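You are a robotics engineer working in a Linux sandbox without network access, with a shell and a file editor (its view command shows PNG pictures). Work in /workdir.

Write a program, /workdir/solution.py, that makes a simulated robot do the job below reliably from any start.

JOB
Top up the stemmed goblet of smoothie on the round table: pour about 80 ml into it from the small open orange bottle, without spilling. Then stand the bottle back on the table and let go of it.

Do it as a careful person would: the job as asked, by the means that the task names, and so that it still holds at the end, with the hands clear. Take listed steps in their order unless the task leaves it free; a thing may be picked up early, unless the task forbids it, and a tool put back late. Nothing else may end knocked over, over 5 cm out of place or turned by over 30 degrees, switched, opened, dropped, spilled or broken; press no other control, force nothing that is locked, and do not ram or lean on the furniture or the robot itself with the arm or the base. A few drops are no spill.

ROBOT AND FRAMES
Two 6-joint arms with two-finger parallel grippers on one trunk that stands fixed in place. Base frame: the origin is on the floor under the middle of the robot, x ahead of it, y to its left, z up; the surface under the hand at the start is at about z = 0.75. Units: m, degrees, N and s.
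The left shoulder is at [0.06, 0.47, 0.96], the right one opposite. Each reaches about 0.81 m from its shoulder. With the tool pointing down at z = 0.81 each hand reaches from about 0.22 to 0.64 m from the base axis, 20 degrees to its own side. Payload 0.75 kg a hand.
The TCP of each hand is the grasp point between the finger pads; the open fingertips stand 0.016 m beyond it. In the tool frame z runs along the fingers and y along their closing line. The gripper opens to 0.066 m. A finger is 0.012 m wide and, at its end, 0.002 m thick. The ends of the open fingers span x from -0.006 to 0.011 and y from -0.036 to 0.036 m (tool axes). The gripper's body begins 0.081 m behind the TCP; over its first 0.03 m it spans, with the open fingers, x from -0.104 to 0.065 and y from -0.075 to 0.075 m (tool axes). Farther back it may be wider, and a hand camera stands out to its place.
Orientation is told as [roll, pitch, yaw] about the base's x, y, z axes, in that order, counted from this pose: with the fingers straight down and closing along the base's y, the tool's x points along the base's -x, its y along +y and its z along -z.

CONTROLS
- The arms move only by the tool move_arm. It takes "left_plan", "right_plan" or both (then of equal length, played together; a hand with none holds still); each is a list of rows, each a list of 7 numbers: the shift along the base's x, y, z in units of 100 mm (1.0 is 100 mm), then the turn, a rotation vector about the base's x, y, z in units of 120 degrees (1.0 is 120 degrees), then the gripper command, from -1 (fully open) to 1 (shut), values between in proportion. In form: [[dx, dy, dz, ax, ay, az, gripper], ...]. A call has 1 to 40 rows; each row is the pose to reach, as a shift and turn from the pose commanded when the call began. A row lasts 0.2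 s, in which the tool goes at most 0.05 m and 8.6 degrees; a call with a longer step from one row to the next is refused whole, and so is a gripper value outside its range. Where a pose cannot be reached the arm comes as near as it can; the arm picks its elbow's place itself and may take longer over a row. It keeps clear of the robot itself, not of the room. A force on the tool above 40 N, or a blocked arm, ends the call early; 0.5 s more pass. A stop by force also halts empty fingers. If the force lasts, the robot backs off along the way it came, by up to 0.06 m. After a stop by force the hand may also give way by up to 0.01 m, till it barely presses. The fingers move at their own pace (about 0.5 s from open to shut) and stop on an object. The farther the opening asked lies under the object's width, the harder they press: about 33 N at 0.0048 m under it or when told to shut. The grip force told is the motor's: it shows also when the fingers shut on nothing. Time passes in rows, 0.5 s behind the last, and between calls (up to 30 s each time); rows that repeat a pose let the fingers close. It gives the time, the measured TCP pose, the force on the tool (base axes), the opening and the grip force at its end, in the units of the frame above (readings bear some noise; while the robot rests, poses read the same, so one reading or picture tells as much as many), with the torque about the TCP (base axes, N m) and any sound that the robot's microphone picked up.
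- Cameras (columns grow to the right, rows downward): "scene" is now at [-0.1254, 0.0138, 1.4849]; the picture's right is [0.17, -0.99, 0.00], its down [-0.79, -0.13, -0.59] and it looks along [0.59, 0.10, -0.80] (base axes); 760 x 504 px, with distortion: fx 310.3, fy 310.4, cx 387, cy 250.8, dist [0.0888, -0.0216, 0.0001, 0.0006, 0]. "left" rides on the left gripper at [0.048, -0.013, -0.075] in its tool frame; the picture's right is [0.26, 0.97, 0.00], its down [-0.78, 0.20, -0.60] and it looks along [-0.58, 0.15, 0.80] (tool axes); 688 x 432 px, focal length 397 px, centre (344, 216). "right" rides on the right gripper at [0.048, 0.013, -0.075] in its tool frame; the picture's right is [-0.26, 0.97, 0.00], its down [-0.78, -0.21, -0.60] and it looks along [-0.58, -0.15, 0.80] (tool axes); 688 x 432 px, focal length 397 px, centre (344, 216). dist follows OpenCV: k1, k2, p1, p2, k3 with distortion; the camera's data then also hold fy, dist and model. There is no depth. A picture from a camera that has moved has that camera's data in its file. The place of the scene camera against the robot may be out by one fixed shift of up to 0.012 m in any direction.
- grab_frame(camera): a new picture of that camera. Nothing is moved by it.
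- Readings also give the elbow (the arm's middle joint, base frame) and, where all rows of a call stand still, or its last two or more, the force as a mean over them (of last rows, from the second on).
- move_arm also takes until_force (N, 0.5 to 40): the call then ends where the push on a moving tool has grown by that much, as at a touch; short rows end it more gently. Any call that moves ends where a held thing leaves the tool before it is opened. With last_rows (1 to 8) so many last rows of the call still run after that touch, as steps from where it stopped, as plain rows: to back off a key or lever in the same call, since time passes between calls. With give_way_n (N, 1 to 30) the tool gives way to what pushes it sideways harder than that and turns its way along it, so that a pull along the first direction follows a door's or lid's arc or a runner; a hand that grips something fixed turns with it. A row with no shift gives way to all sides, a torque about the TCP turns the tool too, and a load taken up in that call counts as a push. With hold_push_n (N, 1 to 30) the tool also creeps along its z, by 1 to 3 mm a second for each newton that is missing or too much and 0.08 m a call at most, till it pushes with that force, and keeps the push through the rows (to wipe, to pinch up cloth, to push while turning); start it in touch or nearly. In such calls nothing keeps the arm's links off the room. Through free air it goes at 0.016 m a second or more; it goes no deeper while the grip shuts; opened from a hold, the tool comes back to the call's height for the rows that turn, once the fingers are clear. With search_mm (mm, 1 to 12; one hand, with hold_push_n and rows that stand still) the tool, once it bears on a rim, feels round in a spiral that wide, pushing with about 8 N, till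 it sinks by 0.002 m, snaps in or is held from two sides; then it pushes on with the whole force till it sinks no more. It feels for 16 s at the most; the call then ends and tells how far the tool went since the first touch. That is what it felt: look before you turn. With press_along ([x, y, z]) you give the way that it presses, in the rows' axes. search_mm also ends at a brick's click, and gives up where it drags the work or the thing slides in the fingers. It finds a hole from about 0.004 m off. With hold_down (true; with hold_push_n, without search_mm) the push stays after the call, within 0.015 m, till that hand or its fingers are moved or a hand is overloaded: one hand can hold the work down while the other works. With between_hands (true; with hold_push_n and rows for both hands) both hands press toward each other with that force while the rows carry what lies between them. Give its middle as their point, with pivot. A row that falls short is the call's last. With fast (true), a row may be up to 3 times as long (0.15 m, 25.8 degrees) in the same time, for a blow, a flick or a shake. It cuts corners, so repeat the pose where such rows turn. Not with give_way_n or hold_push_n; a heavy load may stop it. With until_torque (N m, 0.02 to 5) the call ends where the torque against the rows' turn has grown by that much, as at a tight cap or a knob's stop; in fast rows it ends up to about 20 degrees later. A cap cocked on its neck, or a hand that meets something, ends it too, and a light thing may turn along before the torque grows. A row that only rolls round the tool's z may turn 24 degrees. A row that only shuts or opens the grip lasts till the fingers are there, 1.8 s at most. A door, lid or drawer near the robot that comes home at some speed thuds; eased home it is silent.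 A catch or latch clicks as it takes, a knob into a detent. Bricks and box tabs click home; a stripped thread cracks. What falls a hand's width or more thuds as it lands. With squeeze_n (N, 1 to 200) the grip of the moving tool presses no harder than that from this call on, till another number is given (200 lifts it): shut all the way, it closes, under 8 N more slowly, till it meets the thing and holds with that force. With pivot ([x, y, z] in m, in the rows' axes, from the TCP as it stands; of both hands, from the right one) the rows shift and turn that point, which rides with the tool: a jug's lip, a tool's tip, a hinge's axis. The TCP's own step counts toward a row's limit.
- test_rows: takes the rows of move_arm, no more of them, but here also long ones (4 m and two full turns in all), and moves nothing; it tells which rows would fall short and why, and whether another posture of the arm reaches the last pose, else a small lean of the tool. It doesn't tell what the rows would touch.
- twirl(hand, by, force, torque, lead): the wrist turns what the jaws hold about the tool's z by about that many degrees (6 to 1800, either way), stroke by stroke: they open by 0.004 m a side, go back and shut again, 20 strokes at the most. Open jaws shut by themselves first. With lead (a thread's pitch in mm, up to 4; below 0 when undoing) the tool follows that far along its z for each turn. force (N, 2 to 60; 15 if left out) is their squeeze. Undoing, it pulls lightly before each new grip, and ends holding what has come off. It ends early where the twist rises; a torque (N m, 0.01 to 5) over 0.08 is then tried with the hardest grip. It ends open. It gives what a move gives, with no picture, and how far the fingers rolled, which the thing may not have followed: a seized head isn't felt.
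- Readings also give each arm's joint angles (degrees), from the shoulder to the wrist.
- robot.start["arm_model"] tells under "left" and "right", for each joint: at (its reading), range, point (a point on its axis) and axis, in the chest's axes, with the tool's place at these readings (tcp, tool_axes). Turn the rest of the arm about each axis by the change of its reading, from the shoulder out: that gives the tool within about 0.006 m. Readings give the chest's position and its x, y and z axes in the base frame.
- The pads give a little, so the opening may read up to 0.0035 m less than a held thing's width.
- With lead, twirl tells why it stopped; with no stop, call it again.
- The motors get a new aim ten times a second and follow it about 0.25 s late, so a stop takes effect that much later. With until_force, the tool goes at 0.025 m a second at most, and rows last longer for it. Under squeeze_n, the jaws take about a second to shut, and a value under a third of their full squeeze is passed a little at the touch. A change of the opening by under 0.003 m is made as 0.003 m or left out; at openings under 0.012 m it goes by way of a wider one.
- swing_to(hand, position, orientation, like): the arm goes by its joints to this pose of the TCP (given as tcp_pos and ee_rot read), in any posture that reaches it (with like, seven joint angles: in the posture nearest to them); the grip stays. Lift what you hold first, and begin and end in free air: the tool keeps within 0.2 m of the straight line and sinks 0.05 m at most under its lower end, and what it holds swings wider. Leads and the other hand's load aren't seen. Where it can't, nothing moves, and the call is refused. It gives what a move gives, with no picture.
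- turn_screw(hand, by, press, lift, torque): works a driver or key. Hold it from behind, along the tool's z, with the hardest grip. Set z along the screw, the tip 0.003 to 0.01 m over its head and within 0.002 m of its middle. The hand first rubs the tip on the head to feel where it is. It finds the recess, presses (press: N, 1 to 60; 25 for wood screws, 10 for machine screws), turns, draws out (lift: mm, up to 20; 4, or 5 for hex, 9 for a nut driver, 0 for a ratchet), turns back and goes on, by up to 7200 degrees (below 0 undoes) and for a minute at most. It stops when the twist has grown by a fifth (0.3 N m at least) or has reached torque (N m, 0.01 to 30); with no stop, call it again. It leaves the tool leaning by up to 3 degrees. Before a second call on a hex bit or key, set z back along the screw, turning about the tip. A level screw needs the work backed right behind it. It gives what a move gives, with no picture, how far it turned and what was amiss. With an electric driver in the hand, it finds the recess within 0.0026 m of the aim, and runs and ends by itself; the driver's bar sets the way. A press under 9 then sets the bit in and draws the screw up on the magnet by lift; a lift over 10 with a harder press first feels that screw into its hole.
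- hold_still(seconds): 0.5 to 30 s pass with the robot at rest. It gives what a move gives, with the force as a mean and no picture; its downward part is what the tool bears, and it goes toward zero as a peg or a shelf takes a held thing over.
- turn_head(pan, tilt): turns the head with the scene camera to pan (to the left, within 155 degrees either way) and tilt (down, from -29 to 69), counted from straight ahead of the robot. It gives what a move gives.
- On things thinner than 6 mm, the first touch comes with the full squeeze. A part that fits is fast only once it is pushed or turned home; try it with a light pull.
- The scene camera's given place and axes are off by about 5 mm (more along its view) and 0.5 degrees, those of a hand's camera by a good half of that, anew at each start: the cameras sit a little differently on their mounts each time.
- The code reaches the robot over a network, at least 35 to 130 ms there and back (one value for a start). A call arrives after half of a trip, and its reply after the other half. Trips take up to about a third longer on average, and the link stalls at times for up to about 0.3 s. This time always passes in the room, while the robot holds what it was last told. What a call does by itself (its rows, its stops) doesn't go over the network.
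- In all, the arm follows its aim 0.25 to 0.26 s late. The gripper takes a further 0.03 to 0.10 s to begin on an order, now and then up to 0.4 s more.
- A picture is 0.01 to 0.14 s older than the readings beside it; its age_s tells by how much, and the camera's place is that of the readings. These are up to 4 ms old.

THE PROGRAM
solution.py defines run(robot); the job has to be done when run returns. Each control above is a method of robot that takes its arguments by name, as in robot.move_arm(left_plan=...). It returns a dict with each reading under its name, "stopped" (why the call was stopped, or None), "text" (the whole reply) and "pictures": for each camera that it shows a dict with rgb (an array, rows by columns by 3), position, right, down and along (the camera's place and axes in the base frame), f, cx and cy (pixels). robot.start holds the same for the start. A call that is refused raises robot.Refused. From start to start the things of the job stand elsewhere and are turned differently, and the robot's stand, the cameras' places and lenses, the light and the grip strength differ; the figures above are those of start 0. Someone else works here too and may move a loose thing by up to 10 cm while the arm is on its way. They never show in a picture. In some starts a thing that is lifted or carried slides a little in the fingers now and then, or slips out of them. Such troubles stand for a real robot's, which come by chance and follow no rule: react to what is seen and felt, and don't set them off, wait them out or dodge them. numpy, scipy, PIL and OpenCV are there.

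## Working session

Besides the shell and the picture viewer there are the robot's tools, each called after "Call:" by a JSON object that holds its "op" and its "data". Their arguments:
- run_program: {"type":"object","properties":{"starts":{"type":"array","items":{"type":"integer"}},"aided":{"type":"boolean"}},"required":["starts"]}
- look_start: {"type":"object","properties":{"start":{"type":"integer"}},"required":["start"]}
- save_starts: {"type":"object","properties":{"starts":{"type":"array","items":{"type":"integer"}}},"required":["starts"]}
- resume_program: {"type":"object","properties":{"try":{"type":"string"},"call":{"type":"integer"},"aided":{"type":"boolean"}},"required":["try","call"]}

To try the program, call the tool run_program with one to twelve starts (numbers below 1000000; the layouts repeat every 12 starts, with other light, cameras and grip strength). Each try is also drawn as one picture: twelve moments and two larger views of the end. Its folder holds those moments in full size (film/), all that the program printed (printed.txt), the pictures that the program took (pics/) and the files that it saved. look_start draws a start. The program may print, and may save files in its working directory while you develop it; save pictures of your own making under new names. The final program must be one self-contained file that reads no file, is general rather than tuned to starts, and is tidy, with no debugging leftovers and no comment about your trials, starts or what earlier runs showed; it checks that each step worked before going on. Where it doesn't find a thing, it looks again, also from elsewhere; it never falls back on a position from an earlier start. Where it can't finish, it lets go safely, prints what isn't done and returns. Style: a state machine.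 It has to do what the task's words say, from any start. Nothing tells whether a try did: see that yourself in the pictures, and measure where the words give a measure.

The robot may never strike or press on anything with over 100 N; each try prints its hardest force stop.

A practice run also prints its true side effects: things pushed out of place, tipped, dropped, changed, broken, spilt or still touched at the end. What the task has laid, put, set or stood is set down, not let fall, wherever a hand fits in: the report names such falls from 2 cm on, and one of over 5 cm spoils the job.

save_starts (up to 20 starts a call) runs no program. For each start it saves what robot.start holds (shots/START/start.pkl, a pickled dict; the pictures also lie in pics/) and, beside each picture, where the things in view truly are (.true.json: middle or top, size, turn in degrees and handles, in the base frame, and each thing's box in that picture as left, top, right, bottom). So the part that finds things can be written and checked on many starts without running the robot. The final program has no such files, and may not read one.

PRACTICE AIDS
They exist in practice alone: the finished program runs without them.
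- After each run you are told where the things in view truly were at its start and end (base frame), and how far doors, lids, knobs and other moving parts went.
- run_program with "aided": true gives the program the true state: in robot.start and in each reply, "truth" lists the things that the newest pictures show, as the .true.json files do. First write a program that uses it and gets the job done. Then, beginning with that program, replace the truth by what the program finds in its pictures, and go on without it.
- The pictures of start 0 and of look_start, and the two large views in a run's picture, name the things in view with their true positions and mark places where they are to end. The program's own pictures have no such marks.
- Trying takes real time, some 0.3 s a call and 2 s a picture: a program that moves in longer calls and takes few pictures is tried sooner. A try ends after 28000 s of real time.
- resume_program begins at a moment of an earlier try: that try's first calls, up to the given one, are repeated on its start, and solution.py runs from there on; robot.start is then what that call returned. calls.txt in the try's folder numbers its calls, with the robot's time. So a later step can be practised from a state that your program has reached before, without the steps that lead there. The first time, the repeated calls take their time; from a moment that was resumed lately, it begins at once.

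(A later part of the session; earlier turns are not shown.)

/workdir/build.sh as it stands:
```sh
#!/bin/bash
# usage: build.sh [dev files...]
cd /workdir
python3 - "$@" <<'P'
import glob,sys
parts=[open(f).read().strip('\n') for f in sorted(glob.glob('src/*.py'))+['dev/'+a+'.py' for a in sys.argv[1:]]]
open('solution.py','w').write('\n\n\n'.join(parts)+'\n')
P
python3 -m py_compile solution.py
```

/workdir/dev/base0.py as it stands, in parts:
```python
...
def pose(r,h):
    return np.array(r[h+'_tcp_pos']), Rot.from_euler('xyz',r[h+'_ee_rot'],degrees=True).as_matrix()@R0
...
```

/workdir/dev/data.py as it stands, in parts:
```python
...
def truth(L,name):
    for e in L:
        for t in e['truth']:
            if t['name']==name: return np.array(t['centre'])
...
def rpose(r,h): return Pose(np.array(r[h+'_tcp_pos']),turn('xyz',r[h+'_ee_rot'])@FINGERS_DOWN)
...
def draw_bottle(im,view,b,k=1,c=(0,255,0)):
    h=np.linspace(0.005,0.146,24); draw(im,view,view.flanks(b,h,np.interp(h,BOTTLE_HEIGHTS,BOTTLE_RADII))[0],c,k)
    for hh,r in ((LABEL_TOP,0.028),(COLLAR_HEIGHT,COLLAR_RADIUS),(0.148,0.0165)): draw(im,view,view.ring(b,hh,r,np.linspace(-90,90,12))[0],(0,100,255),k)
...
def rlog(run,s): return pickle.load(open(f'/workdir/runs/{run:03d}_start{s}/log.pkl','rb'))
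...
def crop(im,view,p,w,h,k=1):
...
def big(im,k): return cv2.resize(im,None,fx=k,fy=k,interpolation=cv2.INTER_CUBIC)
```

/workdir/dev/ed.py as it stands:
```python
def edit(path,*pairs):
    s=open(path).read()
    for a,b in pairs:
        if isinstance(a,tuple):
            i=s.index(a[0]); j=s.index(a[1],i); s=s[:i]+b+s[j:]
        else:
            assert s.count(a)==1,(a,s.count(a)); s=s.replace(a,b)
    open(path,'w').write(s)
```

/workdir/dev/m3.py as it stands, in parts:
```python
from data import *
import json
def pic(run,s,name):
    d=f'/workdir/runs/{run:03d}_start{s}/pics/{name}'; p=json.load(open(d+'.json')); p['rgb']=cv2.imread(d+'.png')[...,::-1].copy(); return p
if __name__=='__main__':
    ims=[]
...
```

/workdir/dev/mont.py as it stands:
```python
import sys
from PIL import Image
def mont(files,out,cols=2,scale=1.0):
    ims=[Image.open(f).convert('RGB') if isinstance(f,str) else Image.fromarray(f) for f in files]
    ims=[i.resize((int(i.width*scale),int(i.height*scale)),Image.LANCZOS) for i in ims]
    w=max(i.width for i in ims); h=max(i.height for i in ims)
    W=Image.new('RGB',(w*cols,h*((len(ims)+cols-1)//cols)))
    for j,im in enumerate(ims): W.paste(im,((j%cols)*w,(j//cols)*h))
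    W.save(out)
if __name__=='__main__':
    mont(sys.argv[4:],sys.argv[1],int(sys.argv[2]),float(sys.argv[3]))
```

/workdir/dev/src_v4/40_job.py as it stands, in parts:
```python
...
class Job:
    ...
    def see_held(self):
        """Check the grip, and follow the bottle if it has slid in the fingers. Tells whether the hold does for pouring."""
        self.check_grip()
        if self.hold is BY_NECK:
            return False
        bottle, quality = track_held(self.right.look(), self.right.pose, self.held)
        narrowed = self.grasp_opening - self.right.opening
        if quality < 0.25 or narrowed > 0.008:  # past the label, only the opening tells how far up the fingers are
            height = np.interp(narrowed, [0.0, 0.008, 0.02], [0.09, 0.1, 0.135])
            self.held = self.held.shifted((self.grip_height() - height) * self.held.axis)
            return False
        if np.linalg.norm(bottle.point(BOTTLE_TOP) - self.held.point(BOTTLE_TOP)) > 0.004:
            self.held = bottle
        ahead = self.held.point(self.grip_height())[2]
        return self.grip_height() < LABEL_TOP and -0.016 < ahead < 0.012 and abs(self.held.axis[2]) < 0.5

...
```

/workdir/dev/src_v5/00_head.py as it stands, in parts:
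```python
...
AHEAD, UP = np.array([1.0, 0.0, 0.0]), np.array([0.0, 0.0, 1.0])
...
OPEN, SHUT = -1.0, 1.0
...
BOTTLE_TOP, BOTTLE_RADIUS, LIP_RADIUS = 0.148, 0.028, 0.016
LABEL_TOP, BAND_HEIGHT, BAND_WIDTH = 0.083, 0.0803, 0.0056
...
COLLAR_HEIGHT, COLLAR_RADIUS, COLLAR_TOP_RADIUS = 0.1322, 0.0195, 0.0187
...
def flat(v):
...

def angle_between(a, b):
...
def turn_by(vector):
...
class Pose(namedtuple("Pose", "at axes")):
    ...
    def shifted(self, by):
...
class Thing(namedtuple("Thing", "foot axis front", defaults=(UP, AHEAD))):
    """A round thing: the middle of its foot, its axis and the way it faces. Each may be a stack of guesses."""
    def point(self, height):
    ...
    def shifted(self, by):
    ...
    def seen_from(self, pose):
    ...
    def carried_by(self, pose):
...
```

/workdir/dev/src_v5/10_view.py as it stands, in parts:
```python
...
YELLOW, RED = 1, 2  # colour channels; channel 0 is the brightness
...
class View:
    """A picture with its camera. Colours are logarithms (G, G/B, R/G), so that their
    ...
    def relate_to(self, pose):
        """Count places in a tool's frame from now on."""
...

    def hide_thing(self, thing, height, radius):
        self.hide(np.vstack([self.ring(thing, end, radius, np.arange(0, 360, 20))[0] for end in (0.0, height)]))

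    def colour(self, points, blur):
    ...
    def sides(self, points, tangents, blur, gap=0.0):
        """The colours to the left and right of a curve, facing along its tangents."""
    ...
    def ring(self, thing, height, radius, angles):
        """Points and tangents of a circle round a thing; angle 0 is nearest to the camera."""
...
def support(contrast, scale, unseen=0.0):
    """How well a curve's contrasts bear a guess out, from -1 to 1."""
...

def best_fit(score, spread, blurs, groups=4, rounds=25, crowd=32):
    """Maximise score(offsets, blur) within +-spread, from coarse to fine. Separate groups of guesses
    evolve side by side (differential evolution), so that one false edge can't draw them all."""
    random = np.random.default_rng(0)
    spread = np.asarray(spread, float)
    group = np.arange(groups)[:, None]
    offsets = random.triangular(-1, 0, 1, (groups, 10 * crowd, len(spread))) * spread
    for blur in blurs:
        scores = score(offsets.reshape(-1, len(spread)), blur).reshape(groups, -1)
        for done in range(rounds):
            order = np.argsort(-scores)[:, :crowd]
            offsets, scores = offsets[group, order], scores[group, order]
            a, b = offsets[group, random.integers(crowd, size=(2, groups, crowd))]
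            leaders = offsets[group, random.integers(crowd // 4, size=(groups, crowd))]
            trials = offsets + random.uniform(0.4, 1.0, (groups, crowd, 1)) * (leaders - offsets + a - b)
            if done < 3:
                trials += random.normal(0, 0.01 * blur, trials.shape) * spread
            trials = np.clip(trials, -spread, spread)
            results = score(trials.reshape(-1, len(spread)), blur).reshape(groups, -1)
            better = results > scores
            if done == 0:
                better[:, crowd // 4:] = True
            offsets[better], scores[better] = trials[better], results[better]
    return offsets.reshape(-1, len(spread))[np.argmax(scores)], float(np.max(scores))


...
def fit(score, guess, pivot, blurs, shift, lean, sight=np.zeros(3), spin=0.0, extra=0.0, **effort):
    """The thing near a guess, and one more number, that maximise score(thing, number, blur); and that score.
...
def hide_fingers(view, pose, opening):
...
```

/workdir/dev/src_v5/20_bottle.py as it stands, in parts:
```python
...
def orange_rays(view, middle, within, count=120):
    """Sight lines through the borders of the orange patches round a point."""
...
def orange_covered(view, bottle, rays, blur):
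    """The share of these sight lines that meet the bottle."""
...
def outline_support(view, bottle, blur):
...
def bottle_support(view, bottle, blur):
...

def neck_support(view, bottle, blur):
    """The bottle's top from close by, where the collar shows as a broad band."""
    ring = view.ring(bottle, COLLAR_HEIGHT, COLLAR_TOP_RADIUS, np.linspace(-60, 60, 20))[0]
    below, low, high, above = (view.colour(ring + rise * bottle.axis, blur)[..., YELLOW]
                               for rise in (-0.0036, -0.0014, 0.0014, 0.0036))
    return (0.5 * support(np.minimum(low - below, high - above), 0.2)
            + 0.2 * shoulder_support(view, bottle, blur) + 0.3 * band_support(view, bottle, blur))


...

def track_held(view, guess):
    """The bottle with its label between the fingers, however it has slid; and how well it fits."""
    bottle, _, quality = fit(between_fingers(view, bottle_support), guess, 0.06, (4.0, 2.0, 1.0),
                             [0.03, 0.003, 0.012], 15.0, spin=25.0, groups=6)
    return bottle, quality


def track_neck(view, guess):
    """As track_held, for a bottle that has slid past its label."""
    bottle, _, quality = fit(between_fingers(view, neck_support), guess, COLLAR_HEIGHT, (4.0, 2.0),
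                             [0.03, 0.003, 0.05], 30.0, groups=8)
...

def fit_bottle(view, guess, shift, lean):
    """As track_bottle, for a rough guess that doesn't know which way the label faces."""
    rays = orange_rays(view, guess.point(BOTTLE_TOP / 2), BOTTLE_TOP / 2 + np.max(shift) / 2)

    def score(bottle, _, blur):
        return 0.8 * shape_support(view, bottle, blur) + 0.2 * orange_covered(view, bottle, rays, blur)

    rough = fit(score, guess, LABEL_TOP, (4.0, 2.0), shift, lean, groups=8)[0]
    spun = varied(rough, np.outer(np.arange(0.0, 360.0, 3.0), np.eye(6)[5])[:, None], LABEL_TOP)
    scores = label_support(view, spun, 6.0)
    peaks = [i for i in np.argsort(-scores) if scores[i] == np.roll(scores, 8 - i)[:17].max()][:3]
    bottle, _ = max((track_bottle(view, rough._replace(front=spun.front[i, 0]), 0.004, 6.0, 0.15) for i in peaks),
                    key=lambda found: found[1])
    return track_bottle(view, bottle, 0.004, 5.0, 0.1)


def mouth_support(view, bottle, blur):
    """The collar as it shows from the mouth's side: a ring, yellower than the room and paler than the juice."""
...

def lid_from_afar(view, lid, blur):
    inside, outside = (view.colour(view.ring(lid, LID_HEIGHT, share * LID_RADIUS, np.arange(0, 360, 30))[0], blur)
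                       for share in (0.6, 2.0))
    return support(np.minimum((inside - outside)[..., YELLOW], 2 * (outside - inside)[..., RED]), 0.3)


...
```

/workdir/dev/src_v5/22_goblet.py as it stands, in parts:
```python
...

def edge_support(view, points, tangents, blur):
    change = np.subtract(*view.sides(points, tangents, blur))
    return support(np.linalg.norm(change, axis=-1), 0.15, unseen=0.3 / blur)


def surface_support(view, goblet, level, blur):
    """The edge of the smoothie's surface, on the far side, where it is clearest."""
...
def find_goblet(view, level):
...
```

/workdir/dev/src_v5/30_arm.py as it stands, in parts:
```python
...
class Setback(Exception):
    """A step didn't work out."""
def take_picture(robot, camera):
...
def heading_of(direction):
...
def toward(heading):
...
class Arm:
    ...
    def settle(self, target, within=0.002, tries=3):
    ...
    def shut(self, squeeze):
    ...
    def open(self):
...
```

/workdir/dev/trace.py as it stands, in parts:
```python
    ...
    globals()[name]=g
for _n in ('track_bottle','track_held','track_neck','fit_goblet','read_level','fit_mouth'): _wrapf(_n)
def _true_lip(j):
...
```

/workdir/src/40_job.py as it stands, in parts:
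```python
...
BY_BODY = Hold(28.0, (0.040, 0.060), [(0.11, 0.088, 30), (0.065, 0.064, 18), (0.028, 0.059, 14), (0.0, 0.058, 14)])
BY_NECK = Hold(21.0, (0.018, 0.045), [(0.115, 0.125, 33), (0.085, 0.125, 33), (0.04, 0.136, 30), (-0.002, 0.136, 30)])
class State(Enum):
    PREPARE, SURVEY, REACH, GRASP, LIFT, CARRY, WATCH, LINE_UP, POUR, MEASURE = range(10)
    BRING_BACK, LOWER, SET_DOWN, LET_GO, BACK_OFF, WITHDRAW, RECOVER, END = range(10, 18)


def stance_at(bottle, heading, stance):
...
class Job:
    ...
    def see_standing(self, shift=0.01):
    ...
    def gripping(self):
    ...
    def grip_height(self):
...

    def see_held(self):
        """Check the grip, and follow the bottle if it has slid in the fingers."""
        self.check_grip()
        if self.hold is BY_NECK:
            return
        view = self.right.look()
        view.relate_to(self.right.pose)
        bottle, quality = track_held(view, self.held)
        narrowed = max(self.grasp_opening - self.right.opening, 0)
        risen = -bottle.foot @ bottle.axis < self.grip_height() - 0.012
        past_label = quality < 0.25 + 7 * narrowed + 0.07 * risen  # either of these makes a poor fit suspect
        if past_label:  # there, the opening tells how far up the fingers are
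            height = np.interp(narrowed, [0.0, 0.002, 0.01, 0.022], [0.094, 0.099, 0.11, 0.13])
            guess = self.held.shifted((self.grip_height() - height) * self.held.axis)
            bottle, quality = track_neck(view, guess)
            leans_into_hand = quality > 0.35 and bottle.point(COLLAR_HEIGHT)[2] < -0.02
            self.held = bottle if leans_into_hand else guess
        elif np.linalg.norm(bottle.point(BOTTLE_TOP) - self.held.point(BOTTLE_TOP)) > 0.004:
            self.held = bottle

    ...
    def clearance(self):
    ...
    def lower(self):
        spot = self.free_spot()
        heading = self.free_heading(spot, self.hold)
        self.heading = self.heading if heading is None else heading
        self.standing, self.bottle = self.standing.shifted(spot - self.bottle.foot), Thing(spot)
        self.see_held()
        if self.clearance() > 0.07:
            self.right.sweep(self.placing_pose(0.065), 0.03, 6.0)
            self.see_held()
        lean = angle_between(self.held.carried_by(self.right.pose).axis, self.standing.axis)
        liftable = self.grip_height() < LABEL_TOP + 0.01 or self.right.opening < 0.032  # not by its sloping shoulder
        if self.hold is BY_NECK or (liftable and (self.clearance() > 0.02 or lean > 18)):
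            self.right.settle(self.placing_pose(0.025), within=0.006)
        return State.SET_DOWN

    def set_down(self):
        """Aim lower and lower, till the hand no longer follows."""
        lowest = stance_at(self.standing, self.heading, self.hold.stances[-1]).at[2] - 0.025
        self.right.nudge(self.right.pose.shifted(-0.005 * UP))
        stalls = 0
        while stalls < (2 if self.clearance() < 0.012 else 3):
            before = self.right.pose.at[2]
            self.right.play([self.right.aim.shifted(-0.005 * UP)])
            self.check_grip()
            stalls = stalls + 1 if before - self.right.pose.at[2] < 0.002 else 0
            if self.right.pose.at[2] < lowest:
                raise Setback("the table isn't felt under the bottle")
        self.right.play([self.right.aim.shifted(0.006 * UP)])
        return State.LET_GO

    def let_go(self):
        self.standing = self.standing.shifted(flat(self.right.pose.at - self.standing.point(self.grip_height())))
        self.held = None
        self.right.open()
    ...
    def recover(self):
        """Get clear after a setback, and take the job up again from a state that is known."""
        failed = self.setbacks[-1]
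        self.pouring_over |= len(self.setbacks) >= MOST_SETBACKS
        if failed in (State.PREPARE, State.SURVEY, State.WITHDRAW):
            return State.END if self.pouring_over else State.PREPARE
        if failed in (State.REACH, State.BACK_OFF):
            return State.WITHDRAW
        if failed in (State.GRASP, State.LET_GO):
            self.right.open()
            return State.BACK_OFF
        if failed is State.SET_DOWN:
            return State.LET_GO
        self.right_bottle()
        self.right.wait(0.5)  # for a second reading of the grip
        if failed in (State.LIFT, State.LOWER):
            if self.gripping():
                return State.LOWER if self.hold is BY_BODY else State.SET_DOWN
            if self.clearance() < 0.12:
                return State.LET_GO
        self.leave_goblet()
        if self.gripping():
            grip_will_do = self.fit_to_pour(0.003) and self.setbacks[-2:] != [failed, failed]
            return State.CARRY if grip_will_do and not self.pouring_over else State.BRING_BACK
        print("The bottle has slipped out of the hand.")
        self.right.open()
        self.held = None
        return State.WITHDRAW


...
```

```bash
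cd /workdir/dev; cat > m4.py <<'E'
from data import *
from m3 import pic
np.set_printoptions(precision=3,suppress=True)
s,r=pickle.load(open('/workdir/runs/044_start98/peek.pkl','rb')); pose=rpose(s,'right')
for p in (r['pictures']['right'],pic(43,98,'037_right')):
  for off in ([0,0,0],[.002,0,.002]):
    v=View(p); v.origin+=pose.axes@off; hide_fingers(v,pose,s['right_opening']); v.relate_to(pose)
    ax=np.array([-np.cos(.244),0,-np.sin(.244)]); g=Thing(-.121*ax,ax,np.array([0,1.,0]))
    b,q=track_neck(v,g); print(q,b.point(COLLAR_HEIGHT),-b.foot@b.axis,angle_between(pose.axes@b.axis,UP),b.carried_by(pose).foot)
im=p['rgb']; draw_bottle(im,v,b); mont([im],'/tmp/a.png',1,1)
E
python3 m4.py
```

```text
0.2759182921676337 [-0.03  -0.001  0.04 ] 0.11027752189287873 3.0196428521215837 [ 0.304 -0.018  0.758]
0.28739497532951847 [-0.028 -0.002  0.042] 0.11289579979447163 2.5158342080625586 [ 0.306 -0.014  0.756]
0.28516824942052116 [-0.03  -0.001  0.038] 0.11351435627174884 4.121244010479178 [ 0.308 -0.008  0.759]
0.29596725043049427 [-0.028 -0.001  0.04 ] 0.1157506608004842 4.190067013701735 [ 0.307 -0.007  0.757]
```

```bash
cd /workdir; cat > dev/lean.py <<'E'
# ---- development only: scene pictures of a bottle that leans in the fingers
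def _grasp(j):
    R=j.right
    def snap(): j.robot.tag='leanpic'; take_picture(j.robot,'scene'); LOG[-1]['notes']['job']=dict(bottle=tuple(j.bottle),standing=tuple(j.standing),goblet=tuple(j.goblet),heading=j.heading); j.robot.tag='x'
    def turned(p,a): return p.turned(turn_by(-a*toward(j.heading+90)),j.standing.foot-np.sign(a)*.024*toward(j.heading))
    R.settle(stance_at(j.standing,j.heading,(.085,.115,25))); j.see_standing()
    for ways,leans in (([(.04,.112,16),(0.,.112,14)],(0,9,0)),([(.0,.125,30),(-.028,.101,40)],(0,12,20,28,14,0))):
        for w in ways: R.settle(stance_at(j.standing,j.heading,w))
        R.shut(18); p=R.pose
        for i,a in enumerate(leans):
            if i: R.settle(turned(p,a),within=.004,tries=2)
            if i<len(leans)-1: snap()
        R.open()
    R.settle(stance_at(j.standing,j.heading,(.085,.125,33)),within=.01)
    return State.END
Job.grasp=_grasp
Job.report=lambda j:None
E
./build.sh spy lean
```

```text
(no output)
```

Call:
{"op": "run_program", "data": {"starts": [96,61,98,99,100,41,66,103,104,45], "aided": true}}

```text
start 96: the program ran to its end; ended at 141 s after 87 calls; force stops 1, the hardest at 40 N; side effects: none; picture: runs/045_start96/film.png
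truly, at the start (base frame, m): smoothie bottle middle [0.277, 0.074, 0.824], turned 114.0 degrees; goblet middle [0.457, -0.046, 0.838], turned 37.0 degrees; lid middle [0.28, 0.28, 0.757], turned -90.0 degrees
truly, at the end (base frame, m): smoothie bottle middle [0.273, 0.068, 0.824], turned 126.0 degrees; goblet middle [0.457, -0.046, 0.838], turned 37.0 degrees; lid middle [0.28, 0.28, 0.757], turned -90.0 degrees; placemat middle [0.645, 0.014, 0.752], its own corners [[0.402, 0.17, 0.752], [0.411, -0.141, 0.752], [0.873, -0.135, 0.753], [0.864, 0.181, 0.752]], 100% lying open; placemat middle [0.651, 0.52, 0.752], its own corners [[0.415, 0.689, 0.753], [0.409, 0.373, 0.755], [0.872, 0.361, 0.756], [0.878, 0.677, 0.751]], 100% lying open
!! x move_arm stopped in row 1 (right hand): the force on the tool passed its limit at 40 N (the readings are from after the stop); the commanded pose is now the measured one []
GRASP: the right arm didn't get there: stopped in row 1 (right hand): the force on the tool passed its limit at 40 N (the readings are from after the stop); the commanded pose is now the measured one

start 61: the program ran to its end; ended at 67 s after 46 calls; force stops 0; side effects: none; picture: runs/045_start61/film.png
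truly, at the start (base frame, m): smoothie bottle middle [0.346, 0.039, 0.824], turned 55.0 degrees; goblet middle [0.655, -0.119, 0.837], turned 84.0 degrees; lid middle [0.38, 0.23, 0.757], turned -90.0 degrees
truly, at the end (base frame, m): smoothie bottle middle [0.337, 0.033, 0.824], turned 31.0 degrees; goblet middle [0.655, -0.119, 0.837], turned 84.0 degrees; lid middle [0.38, 0.23, 0.757], turned -90.0 degrees; placemat middle [0.751, 0.47, 0.752], its own corners [[0.515, 0.639, 0.753], [0.509, 0.323, 0.755], [0.972, 0.311, 0.756], [0.978, 0.627, 0.751]], 100% lying open; placemat middle [0.745, -0.036, 0.752], its own corners [[0.501, 0.122, 0.752], [0.51, -0.194, 0.752], [0.973, -0.185, 0.753], [0.964, 0.131, 0.752]], 100% lying open

start 98: the program ran to its end; ended at 360 s after 203 calls; force stops 1, the hardest at 40 N; side effects: none; picture: runs/045_start98/film.png
truly, at the start (base frame, m): smoothie bottle middle [0.312, -0.076, 0.824], turned -94.0 degrees; goblet middle [0.526, -0.167, 0.837], turned 176.0 degrees
truly, at the end (base frame, m): smoothie bottle middle [0.303, -0.112, 0.825], turned -98.0 degrees; goblet middle [0.526, -0.167, 0.837], turned 176.0 degrees; placemat middle [0.651, 0.42, 0.752], its own corners [[0.415, 0.589, 0.753], [0.409, 0.273, 0.755], [0.872, 0.261, 0.756], [0.878, 0.577, 0.751]], 100% lying open
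!! x move_arm stopped in row 2 (right hand): the force on the tool passed its limit at 40 N (the readings are from after the stop); the commanded pose is now the measured one []
GRASP: the right arm didn't get there: stopped in row 2 (right hand): the force on the tool passed its limit at 40 N (the readings are from after the stop); the commanded pose is now the measured one
BACK_OFF: the hand's camera doesn't find the bottle standing
SURVEY: the bottle and the goblet aren't both seen standing
SURVEY: the bottle and the goblet aren't both seen standing
SURVEY: the bottle and the goblet aren't both seen standing
SURVEY: the bottle and the goblet aren't both seen standing
SURVEY: the bottle and the goblet aren't both seen standing
SURVEY: the bottle and the goblet aren't both seen standing
SURVEY: the bottle and the goblet aren't both seen standing
SURVEY: the bottle and the goblet aren't both seen standing

start 99: the program ran to its end; ended at 66 s after 43 calls; force stops 0; side effects: none; picture: runs/045_start99/film.png
truly, at the start (base frame, m): smoothie bottle middle [0.351, -0.075, 0.824], turned 43.0 degrees; goblet middle [0.654, -0.142, 0.837], turned 84.0 degrees
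truly, at the end (base frame, m): smoothie bottle middle [0.351, -0.077, 0.824], turned 36.0 degrees; goblet middle [0.654, -0.142, 0.837], turned 84.0 degrees; lid middle [0.28, 0.18, 0.757], turned -90.0 degrees; placemat middle [0.645, -0.085, 0.752], its own corners [[0.402, 0.072, 0.752], [0.411, -0.244, 0.752], [0.872, -0.235, 0.753], [0.864, 0.08, 0.752]], 100% lying open; placemat middle [0.651, 0.421, 0.752], its own corners [[0.415, 0.589, 0.753], [0.409, 0.273, 0.755], [0.872, 0.262, 0.756], [0.878, 0.577, 0.751]], 100% lying open

start 100: the program ran to its end; ended at 135 s after 90 calls; force stops 0; side effects: none; picture: runs/045_start100/film.png
truly, at the start (base frame, m): smoothie bottle middle [0.345, 0.03, 0.824], turned -98.0 degrees; goblet middle [0.687, -0.172, 0.837], turned -106.0 degrees; lid middle [0.33, 0.18, 0.757], turned -90.0 degrees
truly, at the end (base frame, m): smoothie bottle middle [0.345, 0.002, 0.824], turned -163.0 degrees; goblet middle [0.687, -0.172, 0.837], turned -106.0 degrees; lid middle [0.33, 0.18, 0.757], turned -90.0 degrees; placemat middle [0.701, 0.42, 0.752], its own corners [[0.465, 0.589, 0.753], [0.459, 0.273, 0.755], [0.922, 0.261, 0.756], [0.928, 0.577, 0.751]], 100% lying open; placemat middle [0.695, -0.085, 0.752], its own corners [[0.452, 0.071, 0.752], [0.461, -0.244, 0.752], [0.922, -0.235, 0.753], [0.914, 0.081, 0.752]], 100% lying open
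!! x move_arm None [('right hand out of reach, approached as far as the arm can', "row 1 (row 1: the arm can't take that pose from this posture; short by 0.0 m and 3.0 degrees)")]
GRASP: the right arm didn't get there: right hand out of reach, approached as far as the arm can

start 41: the program ran to its end; ended at 134 s after 86 calls; force stops 1, the hardest at 40 N; side effects: none; picture: runs/045_start41/film.png
truly, at the start (base frame, m): smoothie bottle middle [0.261, -0.064, 0.824], turned -139.0 degrees; goblet middle [0.516, -0.091, 0.837], turned 155.0 degrees; lid middle [0.28, 0.18, 0.757], turned -90.0 degrees
truly, at the end (base frame, m): smoothie bottle middle [0.275, -0.085, 0.824], turned -171.0 degrees; goblet middle [0.516, -0.091, 0.837], turned 155.0 degrees; lid middle [0.28, 0.18, 0.757], turned -90.0 degrees; placemat middle [0.651, 0.42, 0.752], its own corners [[0.415, 0.589, 0.753], [0.409, 0.273, 0.755], [0.872, 0.261, 0.756], [0.878, 0.577, 0.751]], 100% lying open; placemat middle [0.645, -0.086, 0.752], its own corners [[0.401, 0.072, 0.752], [0.41, -0.244, 0.752], [0.873, -0.235, 0.753], [0.864, 0.081, 0.752]], 100% lying open
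!! x move_arm stopped in row 1 (right hand): the force on the tool passed its limit at 40 N (the readings are from after the stop); the commanded pose is now the measured one []
GRASP: the right arm didn't get there: stopped in row 1 (right hand): the force on the tool passed its limit at 40 N (the readings are from after the stop); the commanded pose is now the measured one

start 66: the program ran to its end; ended at 334 s after 187 calls; force stops 0; side effects: bottle mango tipped; spilled 90 ml or g; spilled 81 ml, which were soaked up; something was spilt; picture: runs/045_start66/film.png
truly, at the start (base frame, m): smoothie bottle middle [0.384, 0.001, 0.824], turned 26.0 degrees; goblet middle [0.667, -0.091, 0.837], turned 66.0 degrees; lid middle [0.38, 0.23, 0.757], turned -90.0 degrees
truly, at the end (base frame, m): smoothie bottle middle [0.436, -0.057, 0.777], turned 63.0 degrees; goblet middle [0.667, -0.091, 0.837], turned 66.0 degrees; lid middle [0.38, 0.23, 0.757], turned -90.0 degrees; placemat middle [0.751, 0.471, 0.752], its own corners [[0.515, 0.639, 0.753], [0.509, 0.323, 0.755], [0.972, 0.312, 0.756], [0.978, 0.627, 0.751]], 100% lying open
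!! x move_arm None [('right hand out of reach, approached as far as the arm can', "row 5 (row 5: the arm can't take that pose from this posture; short by 0.015 m and 1.0 degrees)")]
GRASP: the right arm didn't get there: right hand out of reach, approached as far as the arm can
!! x move_arm None [('right hand out of reach, approached as far as the arm can', "row 3 (row 3: the arm can't take that pose from this posture; short by 0.003 m and 3.0 degrees)")]
BACK_OFF: the right arm didn't get there: right hand out of reach, approached as far as the arm can
!! x move_arm None [('right hand out of reach, approached as far as the arm can', "row 2 (row 2: the arm can't take that pose from this posture; short by 0.018 m and 3.0 degrees)")]
WITHDRAW: the right arm didn't get there: right hand out of reach, approached as far as the arm can
SURVEY: the bottle and the goblet aren't both seen standing
SURVEY: the bottle and the goblet aren't both seen standing
SURVEY: the bottle and the goblet aren't both seen standing
SURVEY: the bottle and the goblet aren't both seen standing
SURVEY: the bottle and the goblet aren't both seen standing
SURVEY: the bottle and the goblet aren't both seen standing
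SURVEY: the bottle and the goblet aren't both seen standing

start 103: the program ran to its end; ended at 68 s after 46 calls; force stops 0; side effects: none; picture: runs/045_start103/film.png
truly, at the start (base frame, m): smoothie bottle middle [0.326, -0.051, 0.824], turned -112.0 degrees; goblet middle [0.566, 0.024, 0.838], turned 36.0 degrees; lid middle [0.28, 0.23, 0.757], turned -90.0 degrees
truly, at the end (base frame, m): smoothie bottle middle [0.333, -0.059, 0.824], turned -131.0 degrees; goblet middle [0.566, 0.024, 0.838], turned 36.0 degrees; placemat middle [0.645, -0.035, 0.752], its own corners [[0.407, 0.124, 0.752], [0.41, -0.191, 0.752], [0.872, -0.184, 0.753], [0.862, 0.132, 0.752]], 100% lying open; lid middle [0.28, 0.23, 0.757], turned -90.0 degrees; placemat middle [0.651, 0.47, 0.752], its own corners [[0.415, 0.639, 0.753], [0.409, 0.323, 0.755], [0.872, 0.311, 0.756], [0.878, 0.627, 0.751]], 100% lying open

start 104: the program ran to its end; ended at 346 s after 193 calls; force stops 0; side effects: none; picture: runs/045_start104/film.png
truly, at the start (base frame, m): smoothie bottle middle [0.217, 0.135, 0.824], turned -8.0 degrees; goblet middle [0.591, 0.029, 0.837], turned -74.0 degrees; lid middle [0.28, 0.28, 0.757], turned -90.0 degrees
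truly, at the end (base frame, m): smoothie bottle middle [0.217, 0.135, 0.824], turned -8.0 degrees; goblet middle [0.591, 0.029, 0.837], turned -74.0 degrees; placemat middle [0.651, 0.521, 0.752], its own corners [[0.415, 0.689, 0.753], [0.409, 0.373, 0.755], [0.872, 0.362, 0.756], [0.878, 0.677, 0.751]], 100% lying open; lid middle [0.28, 0.28, 0.757], turned -90.0 degrees
GRASP: the right arm didn't get there: right hand out of reach, approached as far as the arm can
!!  move_arm None [('right hand out of reach, approached as far as the arm can', "row 3 (row 3: the arm would meet the robot's body; short by 0.012 m and 2.0 degrees)")]
GRASP: the right arm didn't get there: right hand out of reach, approached as far as the arm can
!!  move_arm None [('right hand out of reach, approached as far as the arm can', "row 3 (row 3: the arm would meet the robot's body; short by 0.003 m and 1.0 degrees)")]
GRASP: the right arm didn't get there: right hand out of reach, approached as far as the arm can
!!  move_arm None [('right hand out of reach, approached as far as the arm can', "row 3 (row 3: the arm would meet the robot's body; short by 0.013 m and 2.0 degrees)")]
GRASP: the right arm didn't get there: right hand out of reach, approached as far as the arm can
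!!  move_arm None [('right hand out of reach, approached as far as the arm can', "row 3 (row 3: the arm would meet the robot's body; short by 0.003 m and 1.0 degrees)")]
GRASP: the right arm didn't get there: right hand out of reach, approached as far as the arm can
!!  move_arm None [('right hand out of reach, approached as far as the arm can', "row 4 (row 4: the arm would meet the robot's body; short by 0.017 m and 3.0 degrees)")]
GRASP: the right arm didn't get there: right hand out of reach, approached as far as the arm can
!!  move_arm None [('right hand out of reach, approached as far as the arm can', "row 4 (row 4: the arm would meet the robot's body; short by 0.015 m and 3.0 degrees)")]
GRASP: the right arm didn't get there: right hand out of reach, approached as far as the arm can
!!  move_arm None [('right hand out of reach, approached as far as the arm can', "row 3 (row 3: the arm would meet the robot's body; short by 0.006 m and 1.0 degrees)")]
GRASP: the right arm didn't get there: right hand out of reach, approached as far as the arm can
!!  move_arm None [('right hand out of reach, approached as far as the arm can', "row 3 (row 3: the arm would meet the robot's body; short by 0.005 m and 1.0 degrees)")]
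GRASP: the right arm didn't get there: right hand out of reach, approached as far as the arm can
!!  move_arm None [('right hand out of reach, approached as far as the arm can', "row 3 (row 3: the arm would meet the robot's body; short by 0.013 m and 2.0 degrees)")]
GRASP: the right arm didn't get there: right hand out of reach, approached as far as the arm can

start 45: the program ran to its end; ended at 409 s after 243 calls; force stops 1, the hardest at 40 N; side effects: bottle mango tipped; spilled 140 ml or g; something was spilt; picture: runs/045_start45/film.png
truly, at the start (base frame, m): smoothie bottle middle [0.412, -0.03, 0.824], turned 164.0 degrees; goblet middle [0.604, -0.041, 0.837], turned 12.0 degrees; lid middle [0.38, 0.18, 0.757], turned -90.0 degrees
truly, at the end (base frame, m): smoothie bottle middle [0.332, -0.134, 0.777], turned 134.0 degrees; goblet middle [0.604, -0.041, 0.837], turned 12.0 degrees; placemat middle [0.751, 0.421, 0.752], its own corners [[0.515, 0.589, 0.753], [0.509, 0.273, 0.755], [0.972, 0.262, 0.756], [0.978, 0.577, 0.751]], 100% lying open; lid middle [0.38, 0.18, 0.757], turned -90.0 degrees
!! x move_arm None [('right hand out of reach, approached as far as the arm can', "row 5 (row 5: the arm can't take that pose from this posture; short by 0.004 m and 2.0 degrees)")]
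GRASP: the right arm didn't get there: right hand out of reach, approached as far as the arm can
!! x move_arm None [('right hand out of reach, approached as far as the arm can', "row 5 (row 5: the arm can't take that pose from this posture; short by 0.004 m and 2.0 degrees)")]
GRASP: the right arm didn't get there: right hand out of reach, approached as far as the arm can
!! x move_arm None [('right hand out of reach, approached as far as the arm can', "row 5 (row 5: the arm can't take that pose from this posture; short by 0.004 m and 2.0 degrees)")]
GRASP: the right arm didn't get there: right hand out of reach, approached as far as the arm can
!! x move_arm stopped in row 1 (right hand): the force on the tool passed its limit at 40 N (the readings are from after the stop); the commanded pose is now the measured one []
RECOVER: the right arm didn't get there: stopped in row 1 (right hand): the force on the tool passed its limit at 40 N (the readings are from after the stop); the commanded pose is now the measured one
BACK_OFF: the hand's camera doesn't find the bottle standing
SURVEY: the bottle and the goblet aren't both seen standing
SURVEY: the bottle and the goblet aren't both seen standing
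SURVEY: the bottle and the goblet aren't both seen standing
SURVEY: the bottle and the goblet aren't both seen standing
SURVEY: the bottle and the goblet aren't both seen standing
```

```bash
cd /workdir/dev; cat > m5.py <<'E'
from data import *
import sys
np.set_printoptions(precision=0,suppress=True)
C=[]
for s in (96,61,98,99,100,41,66,103,45):
    for e in rlog(45,s):
        if e['tag']=='leanpic':
            t=next((t for t in e['truth'] if 'bottle' in t['name']),None)
            if t: C.append(dict(s=s,pic=e['pic'],t=t,j=e['notes']['job'],r=e['r']))
pickle.dump(C,open('/tmp/lean.pkl','wb'))
ims=[]
for c in C:
    v=View(c['pic']); im=crop(big(np.array(c['pic']['rgb']),2),v,np.array(c['t']['centre']),160,160,2); cv2.putText(im,'%d %d'%(c['s'],c['t']['tilt']),(2,14),0,.5,(0,255,0),1); ims.append(im)
mont(ims[:40],'/tmp/a.png',8,1); print(len(ims))
E
python3 m5.py
```

```text
96
```

View /tmp/a.png

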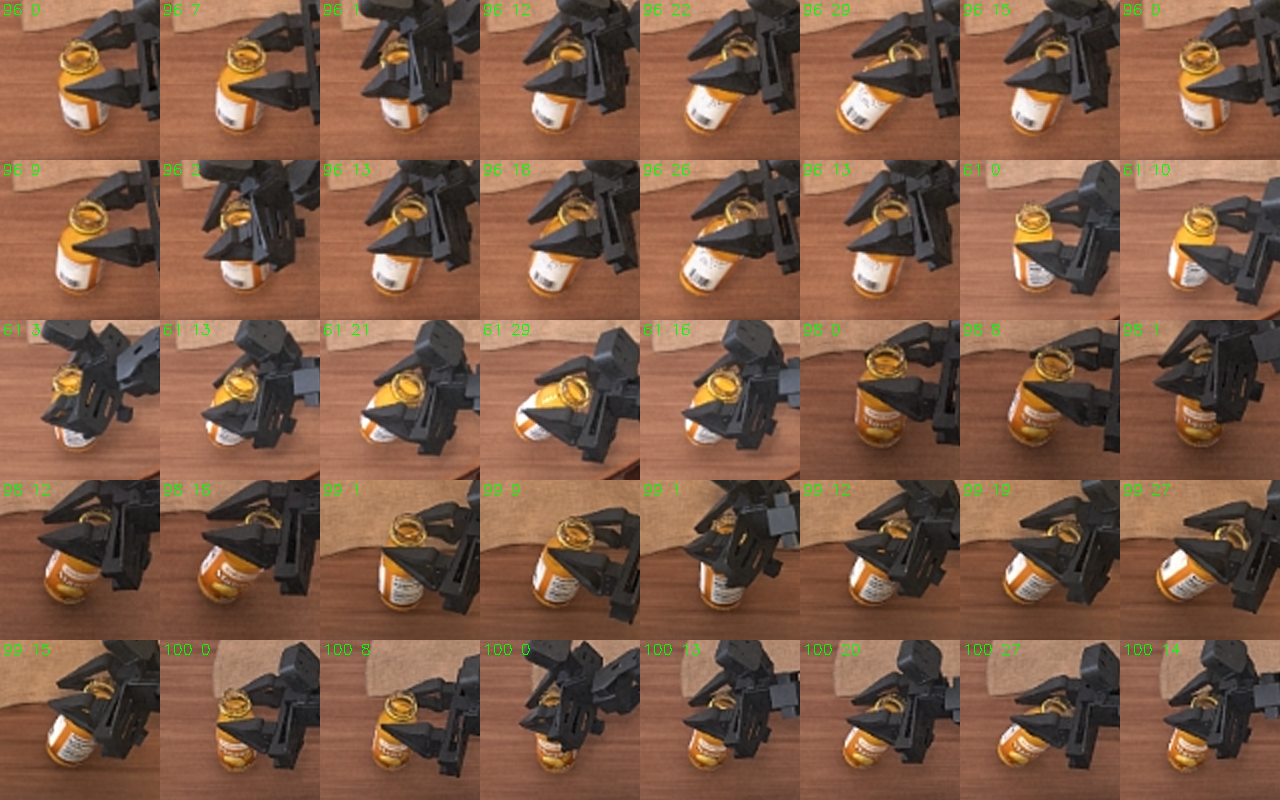

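```bash
cd /workdir/dev; cat > m6.py <<'E'
from data import *
import sys
np.set_printoptions(precision=0,suppress=True,linewidth=200)
C=pickle.load(open('/tmp/lean.pkl','rb'))
def hide_hand(view,spot):
    red=view.colours[...,0]+view.colours[...,RED]
    table=np.nanpercentile(view.colour(view.ring(spot,0.0,0.06,np.arange(0,360,10))[0],1.0)@[1.,0,1.],60)
    view.hidden|=cv2.dilate(cv2.morphologyEx((red<table-0.3).astype(np.uint8),cv2.MORPH_OPEN,np.ones((3,3),np.uint8)),np.ones((3,3),np.uint8)); view.blurred={}
def fit_lean(view,guess,W):
    hide_hand(view,guess)
    rays=orange_rays(view,guess.point(BOTTLE_TOP/2),BOTTLE_TOP/2,50)
    def score(b,_,blur):
        return (W[0]*outline_support(view,b,blur)+W[1]*edge_support(view,*view.ring(b,.004,BOTTLE_RADIUS,np.arange(-80,81,10)),blur)
          +W[2]*mouth_support(view,b,blur)+W[3]*orange_covered(view,b,rays,blur))
    b,_,q=fit(score,guess,.04,(1.6,.8),[.04,.04,.003],35.,groups=8); return b,q
if __name__=='__main__':
  for W in eval(sys.argv[1]):
    out=[];ims=[]
    for c in C:
        pose=rpose(c['r'],'right'); dip=angle_between(pose.axes[:,2],UP)-90
        if dip>24: continue
        v=View(c['pic']); b,q=fit_lean(v,Thing(*c['j']['bottle']),W)
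        est=-np.degrees(np.arcsin(b.axis@toward(c['j']['heading']))); side=np.degrees(np.arcsin(b.axis@toward(c['j']['heading']+90)))
        out.append((c['s'],c['t']['tilt'],est-c['t']['tilt'],side,q*100))
        im=np.array(c['pic']['rgb']); im[v.hidden>0]=(0,0,90); im=big(im,2); draw_bottle(im,v,b,2); im=crop(im,v,np.array(c['t']['centre']),160,160,2); cv2.putText(im,'%d %d %.0f'%(c['s'],c['t']['tilt'],est),(2,14),0,.5,(0,255,0),1); ims.append(im)
    o=np.array(out); w=np.argsort(-np.abs(o[:,2])); print(W,len(o),'err mean %.1f sd %.1f'%(o[:,2].mean(),o[:,2].std()),'side sd %.1f'%o[:,3].std(),'q',np.percentile(o[:,4],[0,10,50,100]),'worst',*o[w[:5]])
  mont([ims[i] for i in w[:16]],'/tmp/a.png',8,1)
E
time python3 m6.py "[(.4,.3,.3,0),(.4,.25,.25,.1)]"
```

```text
(0.4, 0.3, 0.3, 0) 53 err mean -5.9 sd 13.6 side sd 5.7 q [46. 52. 58. 63.] worst [ 41.  31. -42.  27.  56.] [ 41.  28. -37.  27.  56.] [ 41.  19. -29.  24.  59.] [ 96.  29. -26.  27.  61.] [103.  29. -26.  30.  60.]
(0.4, 0.25, 0.25, 0.1) 53 err mean -6.8 sd 10.9 side sd 13.5 q [49. 53. 56. 63.] worst [ 41.  31. -41.  27.  56.] [ 41.  28. -39.  29.  53.] [ 41.  19. -29.  23.  58.] [ 96.  29. -26.  24.  57.] [ 96.  26. -25.  25.  57.]
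real	1m6.715s
user	0m53.869s
sys	0m0.969s
```

```bash
cd /workdir/dev; python3 - <<'E'
from ed import edit
edit('m6.py',("def fit_lean(view,guess,W):","def fit_lean(view,guess,W,heading):"),
("    b,_,q=fit(score,guess,.04,(1.6,.8),[.04,.04,.003],35.,groups=8); return b,q",
"""    def make(o):
        a=np.radians(o[...,2:3]+10)
        return Thing(guess.foot+o[...,0:1]*toward(heading)+o[...,1:2]*toward(heading+90)+0.022*np.abs(np.sin(a))*UP,np.cos(a)*UP-np.sin(a)*toward(heading))
    o,q=best_fit(lambda o,blur:score(make(o[:,None]),0,blur),[.04,.02,25],(1.6,.8),groups=6,rounds=12); return make(o),q"""),
("fit_lean(v,Thing(*c['j']['bottle']),W)","fit_lean(v,Thing(*c['j']['bottle']),W,c['j']['heading'])"))
E
time python3 m6.py "[(.4,.3,.3,0),(.5,.2,.1,.2),(.4,.25,.25,.1)]"
```

```text
(0.4, 0.3, 0.3, 0) 53 err mean 0.0 sd 3.9 side sd 0.0 q [42. 45. 49. 55.] worst [45. 18. 16. -0. 42.] [45. 21. 13.  0. 45.] [98. 18. -8. -0. 44.] [100.  25.  -7.  -0.  48.] [99. 19.  7.  0. 47.]
(0.5, 0.2, 0.1, 0.2) 53 err mean -2.7 sd 5.1 side sd 0.0 q [58. 60. 63. 68.] worst [ 41.  19. -19.  -0.  62.] [ 66.  21. -12.  -0.  60.] [ 99.  27. -10.   0.  65.] [66. 29. -9. -0. 58.] [99. 19. -9.  0. 65.]
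(0.4, 0.25, 0.25, 0.1) 53 err mean -0.3 sd 4.2 side sd 0.0 q [47. 50. 53. 59.] worst [45. 20. 15.  0. 48.] [45. 21. 13.  0. 50.] [103.  29. -10.   0.  51.] [ 66.  29. -10.  -0.  49.] [98. 18. -9. -0. 50.]
real	0m44.400s
user	0m35.804s
sys	0m0.464s
```

View /tmp/a.png

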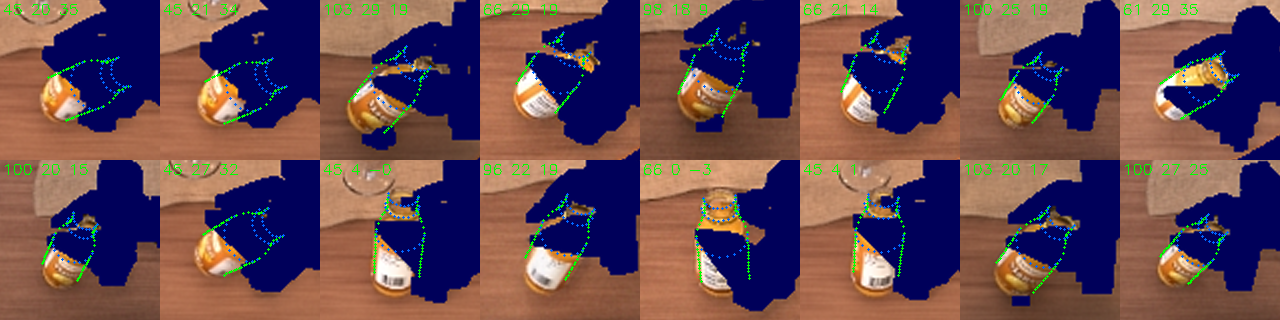

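```bash
cd /workdir/dev; cat > /tmp/e.py <<'E'
from ed import edit
p='/workdir/src/20_bottle.py'
s=open(p).read()
a=s.index("def neck_support("); b=s.index("def fit_bottle(")
s=s[:a]+'''def track_held(view, guess):
    """The bottle in the tool's frame, however its label has slid between the fingers; and how well it fits."""
    def score(bottle, _, blur):
        return bottle_support(view, bottle, blur) - 3 * bottle.axis[:, 0, 1] ** 2

    bottle, _, quality = fit(score, guess, 0.06, (4.0, 2.0, 1.0), [0.03, 0.003, 0.012], 15.0, spin=25.0, groups=6)
    return bottle, quality


'''+s[b:]
a=s.index("def lid_from_afar(")
s=s[:a]+'''def read_lean(view, spot, way):
    """How far the bottle leans that way, with its heel on the table near a spot and a dark hand round its top."""
    redness = np.array([1.0, 0.0, 1.0])
    table = view.colour(view.ring(spot, 0.0, 0.06, np.arange(0, 360, 10))[0], 1.0) @ redness
    view.hide_patches(view.colours @ redness < np.nanpercentile(table, 60) - 0.3)

    def score(offsets, blur):
        along, across, lean = offsets.T[:, :, None, None]
        sin, cos = np.sin(np.radians(lean + 10)), np.cos(np.radians(lean + 10))
        bottle = Thing(spot.point(0.022 * np.abs(sin)) + along * way + across * np.cross(UP, way), cos * UP + sin * way)
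        heel = view.ring(bottle, 0.004, BOTTLE_RADIUS, np.arange(-80, 81, 10))
        return (0.4 * outline_support(view, bottle, blur) + 0.3 * edge_support(view, *heel, blur)
                + 0.3 * mouth_support(view, bottle, blur))

    return best_fit(score, [0.04, 0.02, 25.0], (1.6, 0.8), groups=6, rounds=12)[0][2] + 10


'''+s[a:]
open(p,'w').write(s)
es='''def edge_support(view, points, tangents, blur):
    change = np.subtract(*view.sides(points, tangents, blur))
    return support(np.linalg.norm(change, axis=-1), 0.15, unseen=0.3 / blur)


'''
edit('/workdir/src/22_goblet.py',(es,''))
edit('/workdir/src/10_view.py',("def best_fit(",es+"def best_fit("),
("    def hide_thing(",'''    def hide_patches(self, mask):
        self.hidden |= cv2.dilate(cv2.erode(mask.astype(np.uint8), None), None, iterations=2)
        self.blurred = {}

    def hide_thing('''))
edit('/workdir/src/40_job.py',
("BRING_BACK, LOWER, SET_DOWN, LET_GO, BACK_OFF, WITHDRAW, RECOVER, END = range(10, 18)","BRING_BACK, LOWER, SET_DOWN, STRAIGHTEN, LET_GO, BACK_OFF, WITHDRAW, RECOVER, END = range(10, 19)"),
("""        past_label = quality < 0.25 + 7 * narrowed + 0.07 * risen  # either of these makes a poor fit suspect
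        if past_label:  # there, the opening tells how far up the fingers are
""","""        needed = 0.25 + 7 * narrowed + 0.07 * risen  # either of these makes a poor fit suspect
        if quality < needed:  # the fingers are past the label, where their opening tells how far up they are
"""),
("""            guess = self.held.shifted((self.grip_height() - height) * self.held.axis)
            bottle, quality = track_neck(view, guess)
            leans_into_hand = quality > 0.35 and bottle.point(COLLAR_HEIGHT)[2] < -0.02
            self.held = bottle if leans_into_hand else guess
""","""            self.held = self.held.shifted((self.grip_height() - height) * self.held.axis)
"""),
("    def see_held(self):",'''    def slid_past_label(self):
        return self.hold is BY_BODY and self.grip_height() > LABEL_TOP + 0.01

    def see_held(self):'''),
("""        liftable = self.grip_height() < LABEL_TOP + 0.01 or self.right.opening < 0.032  # not by its sloping shoulder
        if self.hold is BY_NECK or (liftable and (self.clearance() > 0.02 or lean > 18)):
""","""        if not self.slid_past_label() and (self.clearance() > 0.02 or lean > 18 or self.hold is BY_NECK):
"""),
("""        return State.LET_GO

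    def let_go(self):
        self.standing = self.standing.shifted(flat(self.right.pose.at - self.standing.point(self.grip_height())))
""",'''        return State.STRAIGHTEN

    def straighten(self):
        """A bottle caught high up may lean into the hand: hold it loosely, and bring its neck over its foot."""
        self.standing = self.standing.shifted(flat(self.right.pose.at - self.standing.point(self.grip_height())))
        if not self.slid_past_label():
            return State.LET_GO
        for _ in range(4):
            if read_lean(take_picture(self.robot, "scene"), self.bottle, -toward(self.heading)) < 12:
                return State.LET_GO
            self.right.shut(3.0)
            self.right.settle(self.right.pose.shifted(0.022 * toward(self.heading)), within=0.006)
        raise Setback("the bottle still leans")

    def let_go(self):
'''),
("""        if failed is State.SET_DOWN:
            return State.LET_GO
""","""        if failed is State.SET_DOWN and self.gripping():
            return State.STRAIGHTEN
        if failed in (State.SET_DOWN, State.STRAIGHTEN):
            return State.LET_GO
"""))
E
PYTHONPATH=. python3 /tmp/e.py; sed -i "s/'track_neck',//" trace.py; cat > m7.py <<'E'
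from data import *
C=pickle.load(open('/tmp/lean.pkl','rb')); o=[]
for c in C:
    pose=rpose(c['r'],'right')
    if angle_between(pose.axes[:,2],UP)-90>24: continue
    o.append((c['t']['tilt'],round(read_lean(View(c['pic']),Thing(*c['j']['bottle']),-toward(c['j']['heading'])))))
print(*['%d:%d'%x for x in sorted(o)])
E
python3 m7.py; cat > res.py <<'E'
# ---- development only: resume with the bottle caught by its neck
_rl=read_lean
def read_lean(*a):
    r=_rl(*a); print('lean',round(r),J[0].robot.truth['smoothie bottle']['tilt'],J[0].robot.truth['smoothie bottle']['centre'],J[0].right.opening,J[0].right.grip_force,J[0].right.pose.at*1000); return r
J=[]
def _prepare(j):
    J.append(j); R=j.right; R.grip=SHUT; j.left.aim=j.left.pose
    j.heading=heading_of(R.pose.axes[:,2]); j.standing=Thing(flat(R.pose.at)+.75*UP); j.bottle=Thing(np.array(SPOT[R.pose.at[0]>.36]))
    j.goblet=find_goblet(take_picture(j.robot,'scene'),.09); j.grasp_opening=.05
    j.held=j.standing.shifted((R.pose.at[2]-.808)*UP).seen_from(R.pose); j.pouring_over=True
    Job.prepare=lambda j:State.END
    return State.LOWER
SPOT={False:[.308,-.076,.75],True:[.408,-.032,.75]}
Job.prepare=_prepare
E
cd ..; ./build.sh; python3 dev/lint.py; ./build.sh spy res; grep -n "15[3-9]\.[0-9] s\|16[01]\.[0-9] s" runs/035_start45/calls.txt
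```

```text
0:-2 0:0 0:0 0:0 0:0 0:0 0:0 0:1 0:1 1:-1 1:0 2:3 4:1 4:4 7:7 7:8 8:7 8:8 8:9 8:9 8:10 9:7 9:8 9:9 9:9 9:10 10:10 10:12 18:10 18:15 18:17 18:29 19:19 19:25 20:7 20:16 20:22 21:20 21:27 22:18 25:17 26:21 27:21 27:25 27:27 27:28 28:29 29:22 29:25 29:27 29:28 29:34 31:33
unused def __init__
unused def __init__
unused def __init__
99:99 154.2 s move_arm
100:100 154.3 s grab_frame
101:101 157.6 s move_arm
102:102 158.7 s move_arm
103:103 159.7 s move_arm
104:104 159.8 s grab_frame
```

Call:
{"op": "resume_program", "data": {"try": "043_start98", "call": 31, "aided": true}}

```text
start 98: the program ran to its end; ended at 75 s after 22 calls; force stops 0; side effects: none; picture: runs/046_start98/film.png
truly, at the start (base frame, m): smoothie bottle middle [0.312, -0.076, 0.824], turned -94.0 degrees; goblet middle [0.526, -0.167, 0.837], turned 176.0 degrees
truly, at the end (base frame, m): smoothie bottle middle [0.317, -0.053, 0.824], turned -105.0 degrees; goblet middle [0.526, -0.167, 0.837], turned 176.0 degrees; placemat middle [0.651, 0.42, 0.752], its own corners [[0.415, 0.589, 0.753], [0.409, 0.273, 0.755], [0.872, 0.261, 0.756], [0.878, 0.577, 0.751]], 100% lying open
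lean 27 27 [0.311, -0.089, 0.825] 0.031 25.1 [301.6 -57.5 871.7]
lean 15 16 [0.315, -0.075, 0.826] 0.0336 4.2 [307.3 -36.6 872.5]
lean 2 4 [0.316, -0.059, 0.825] 0.0345 4.4 [308.6 -14.4 870.7]
Poured about 0 ml.
Not done: the goblet should have got 80 ml.
```

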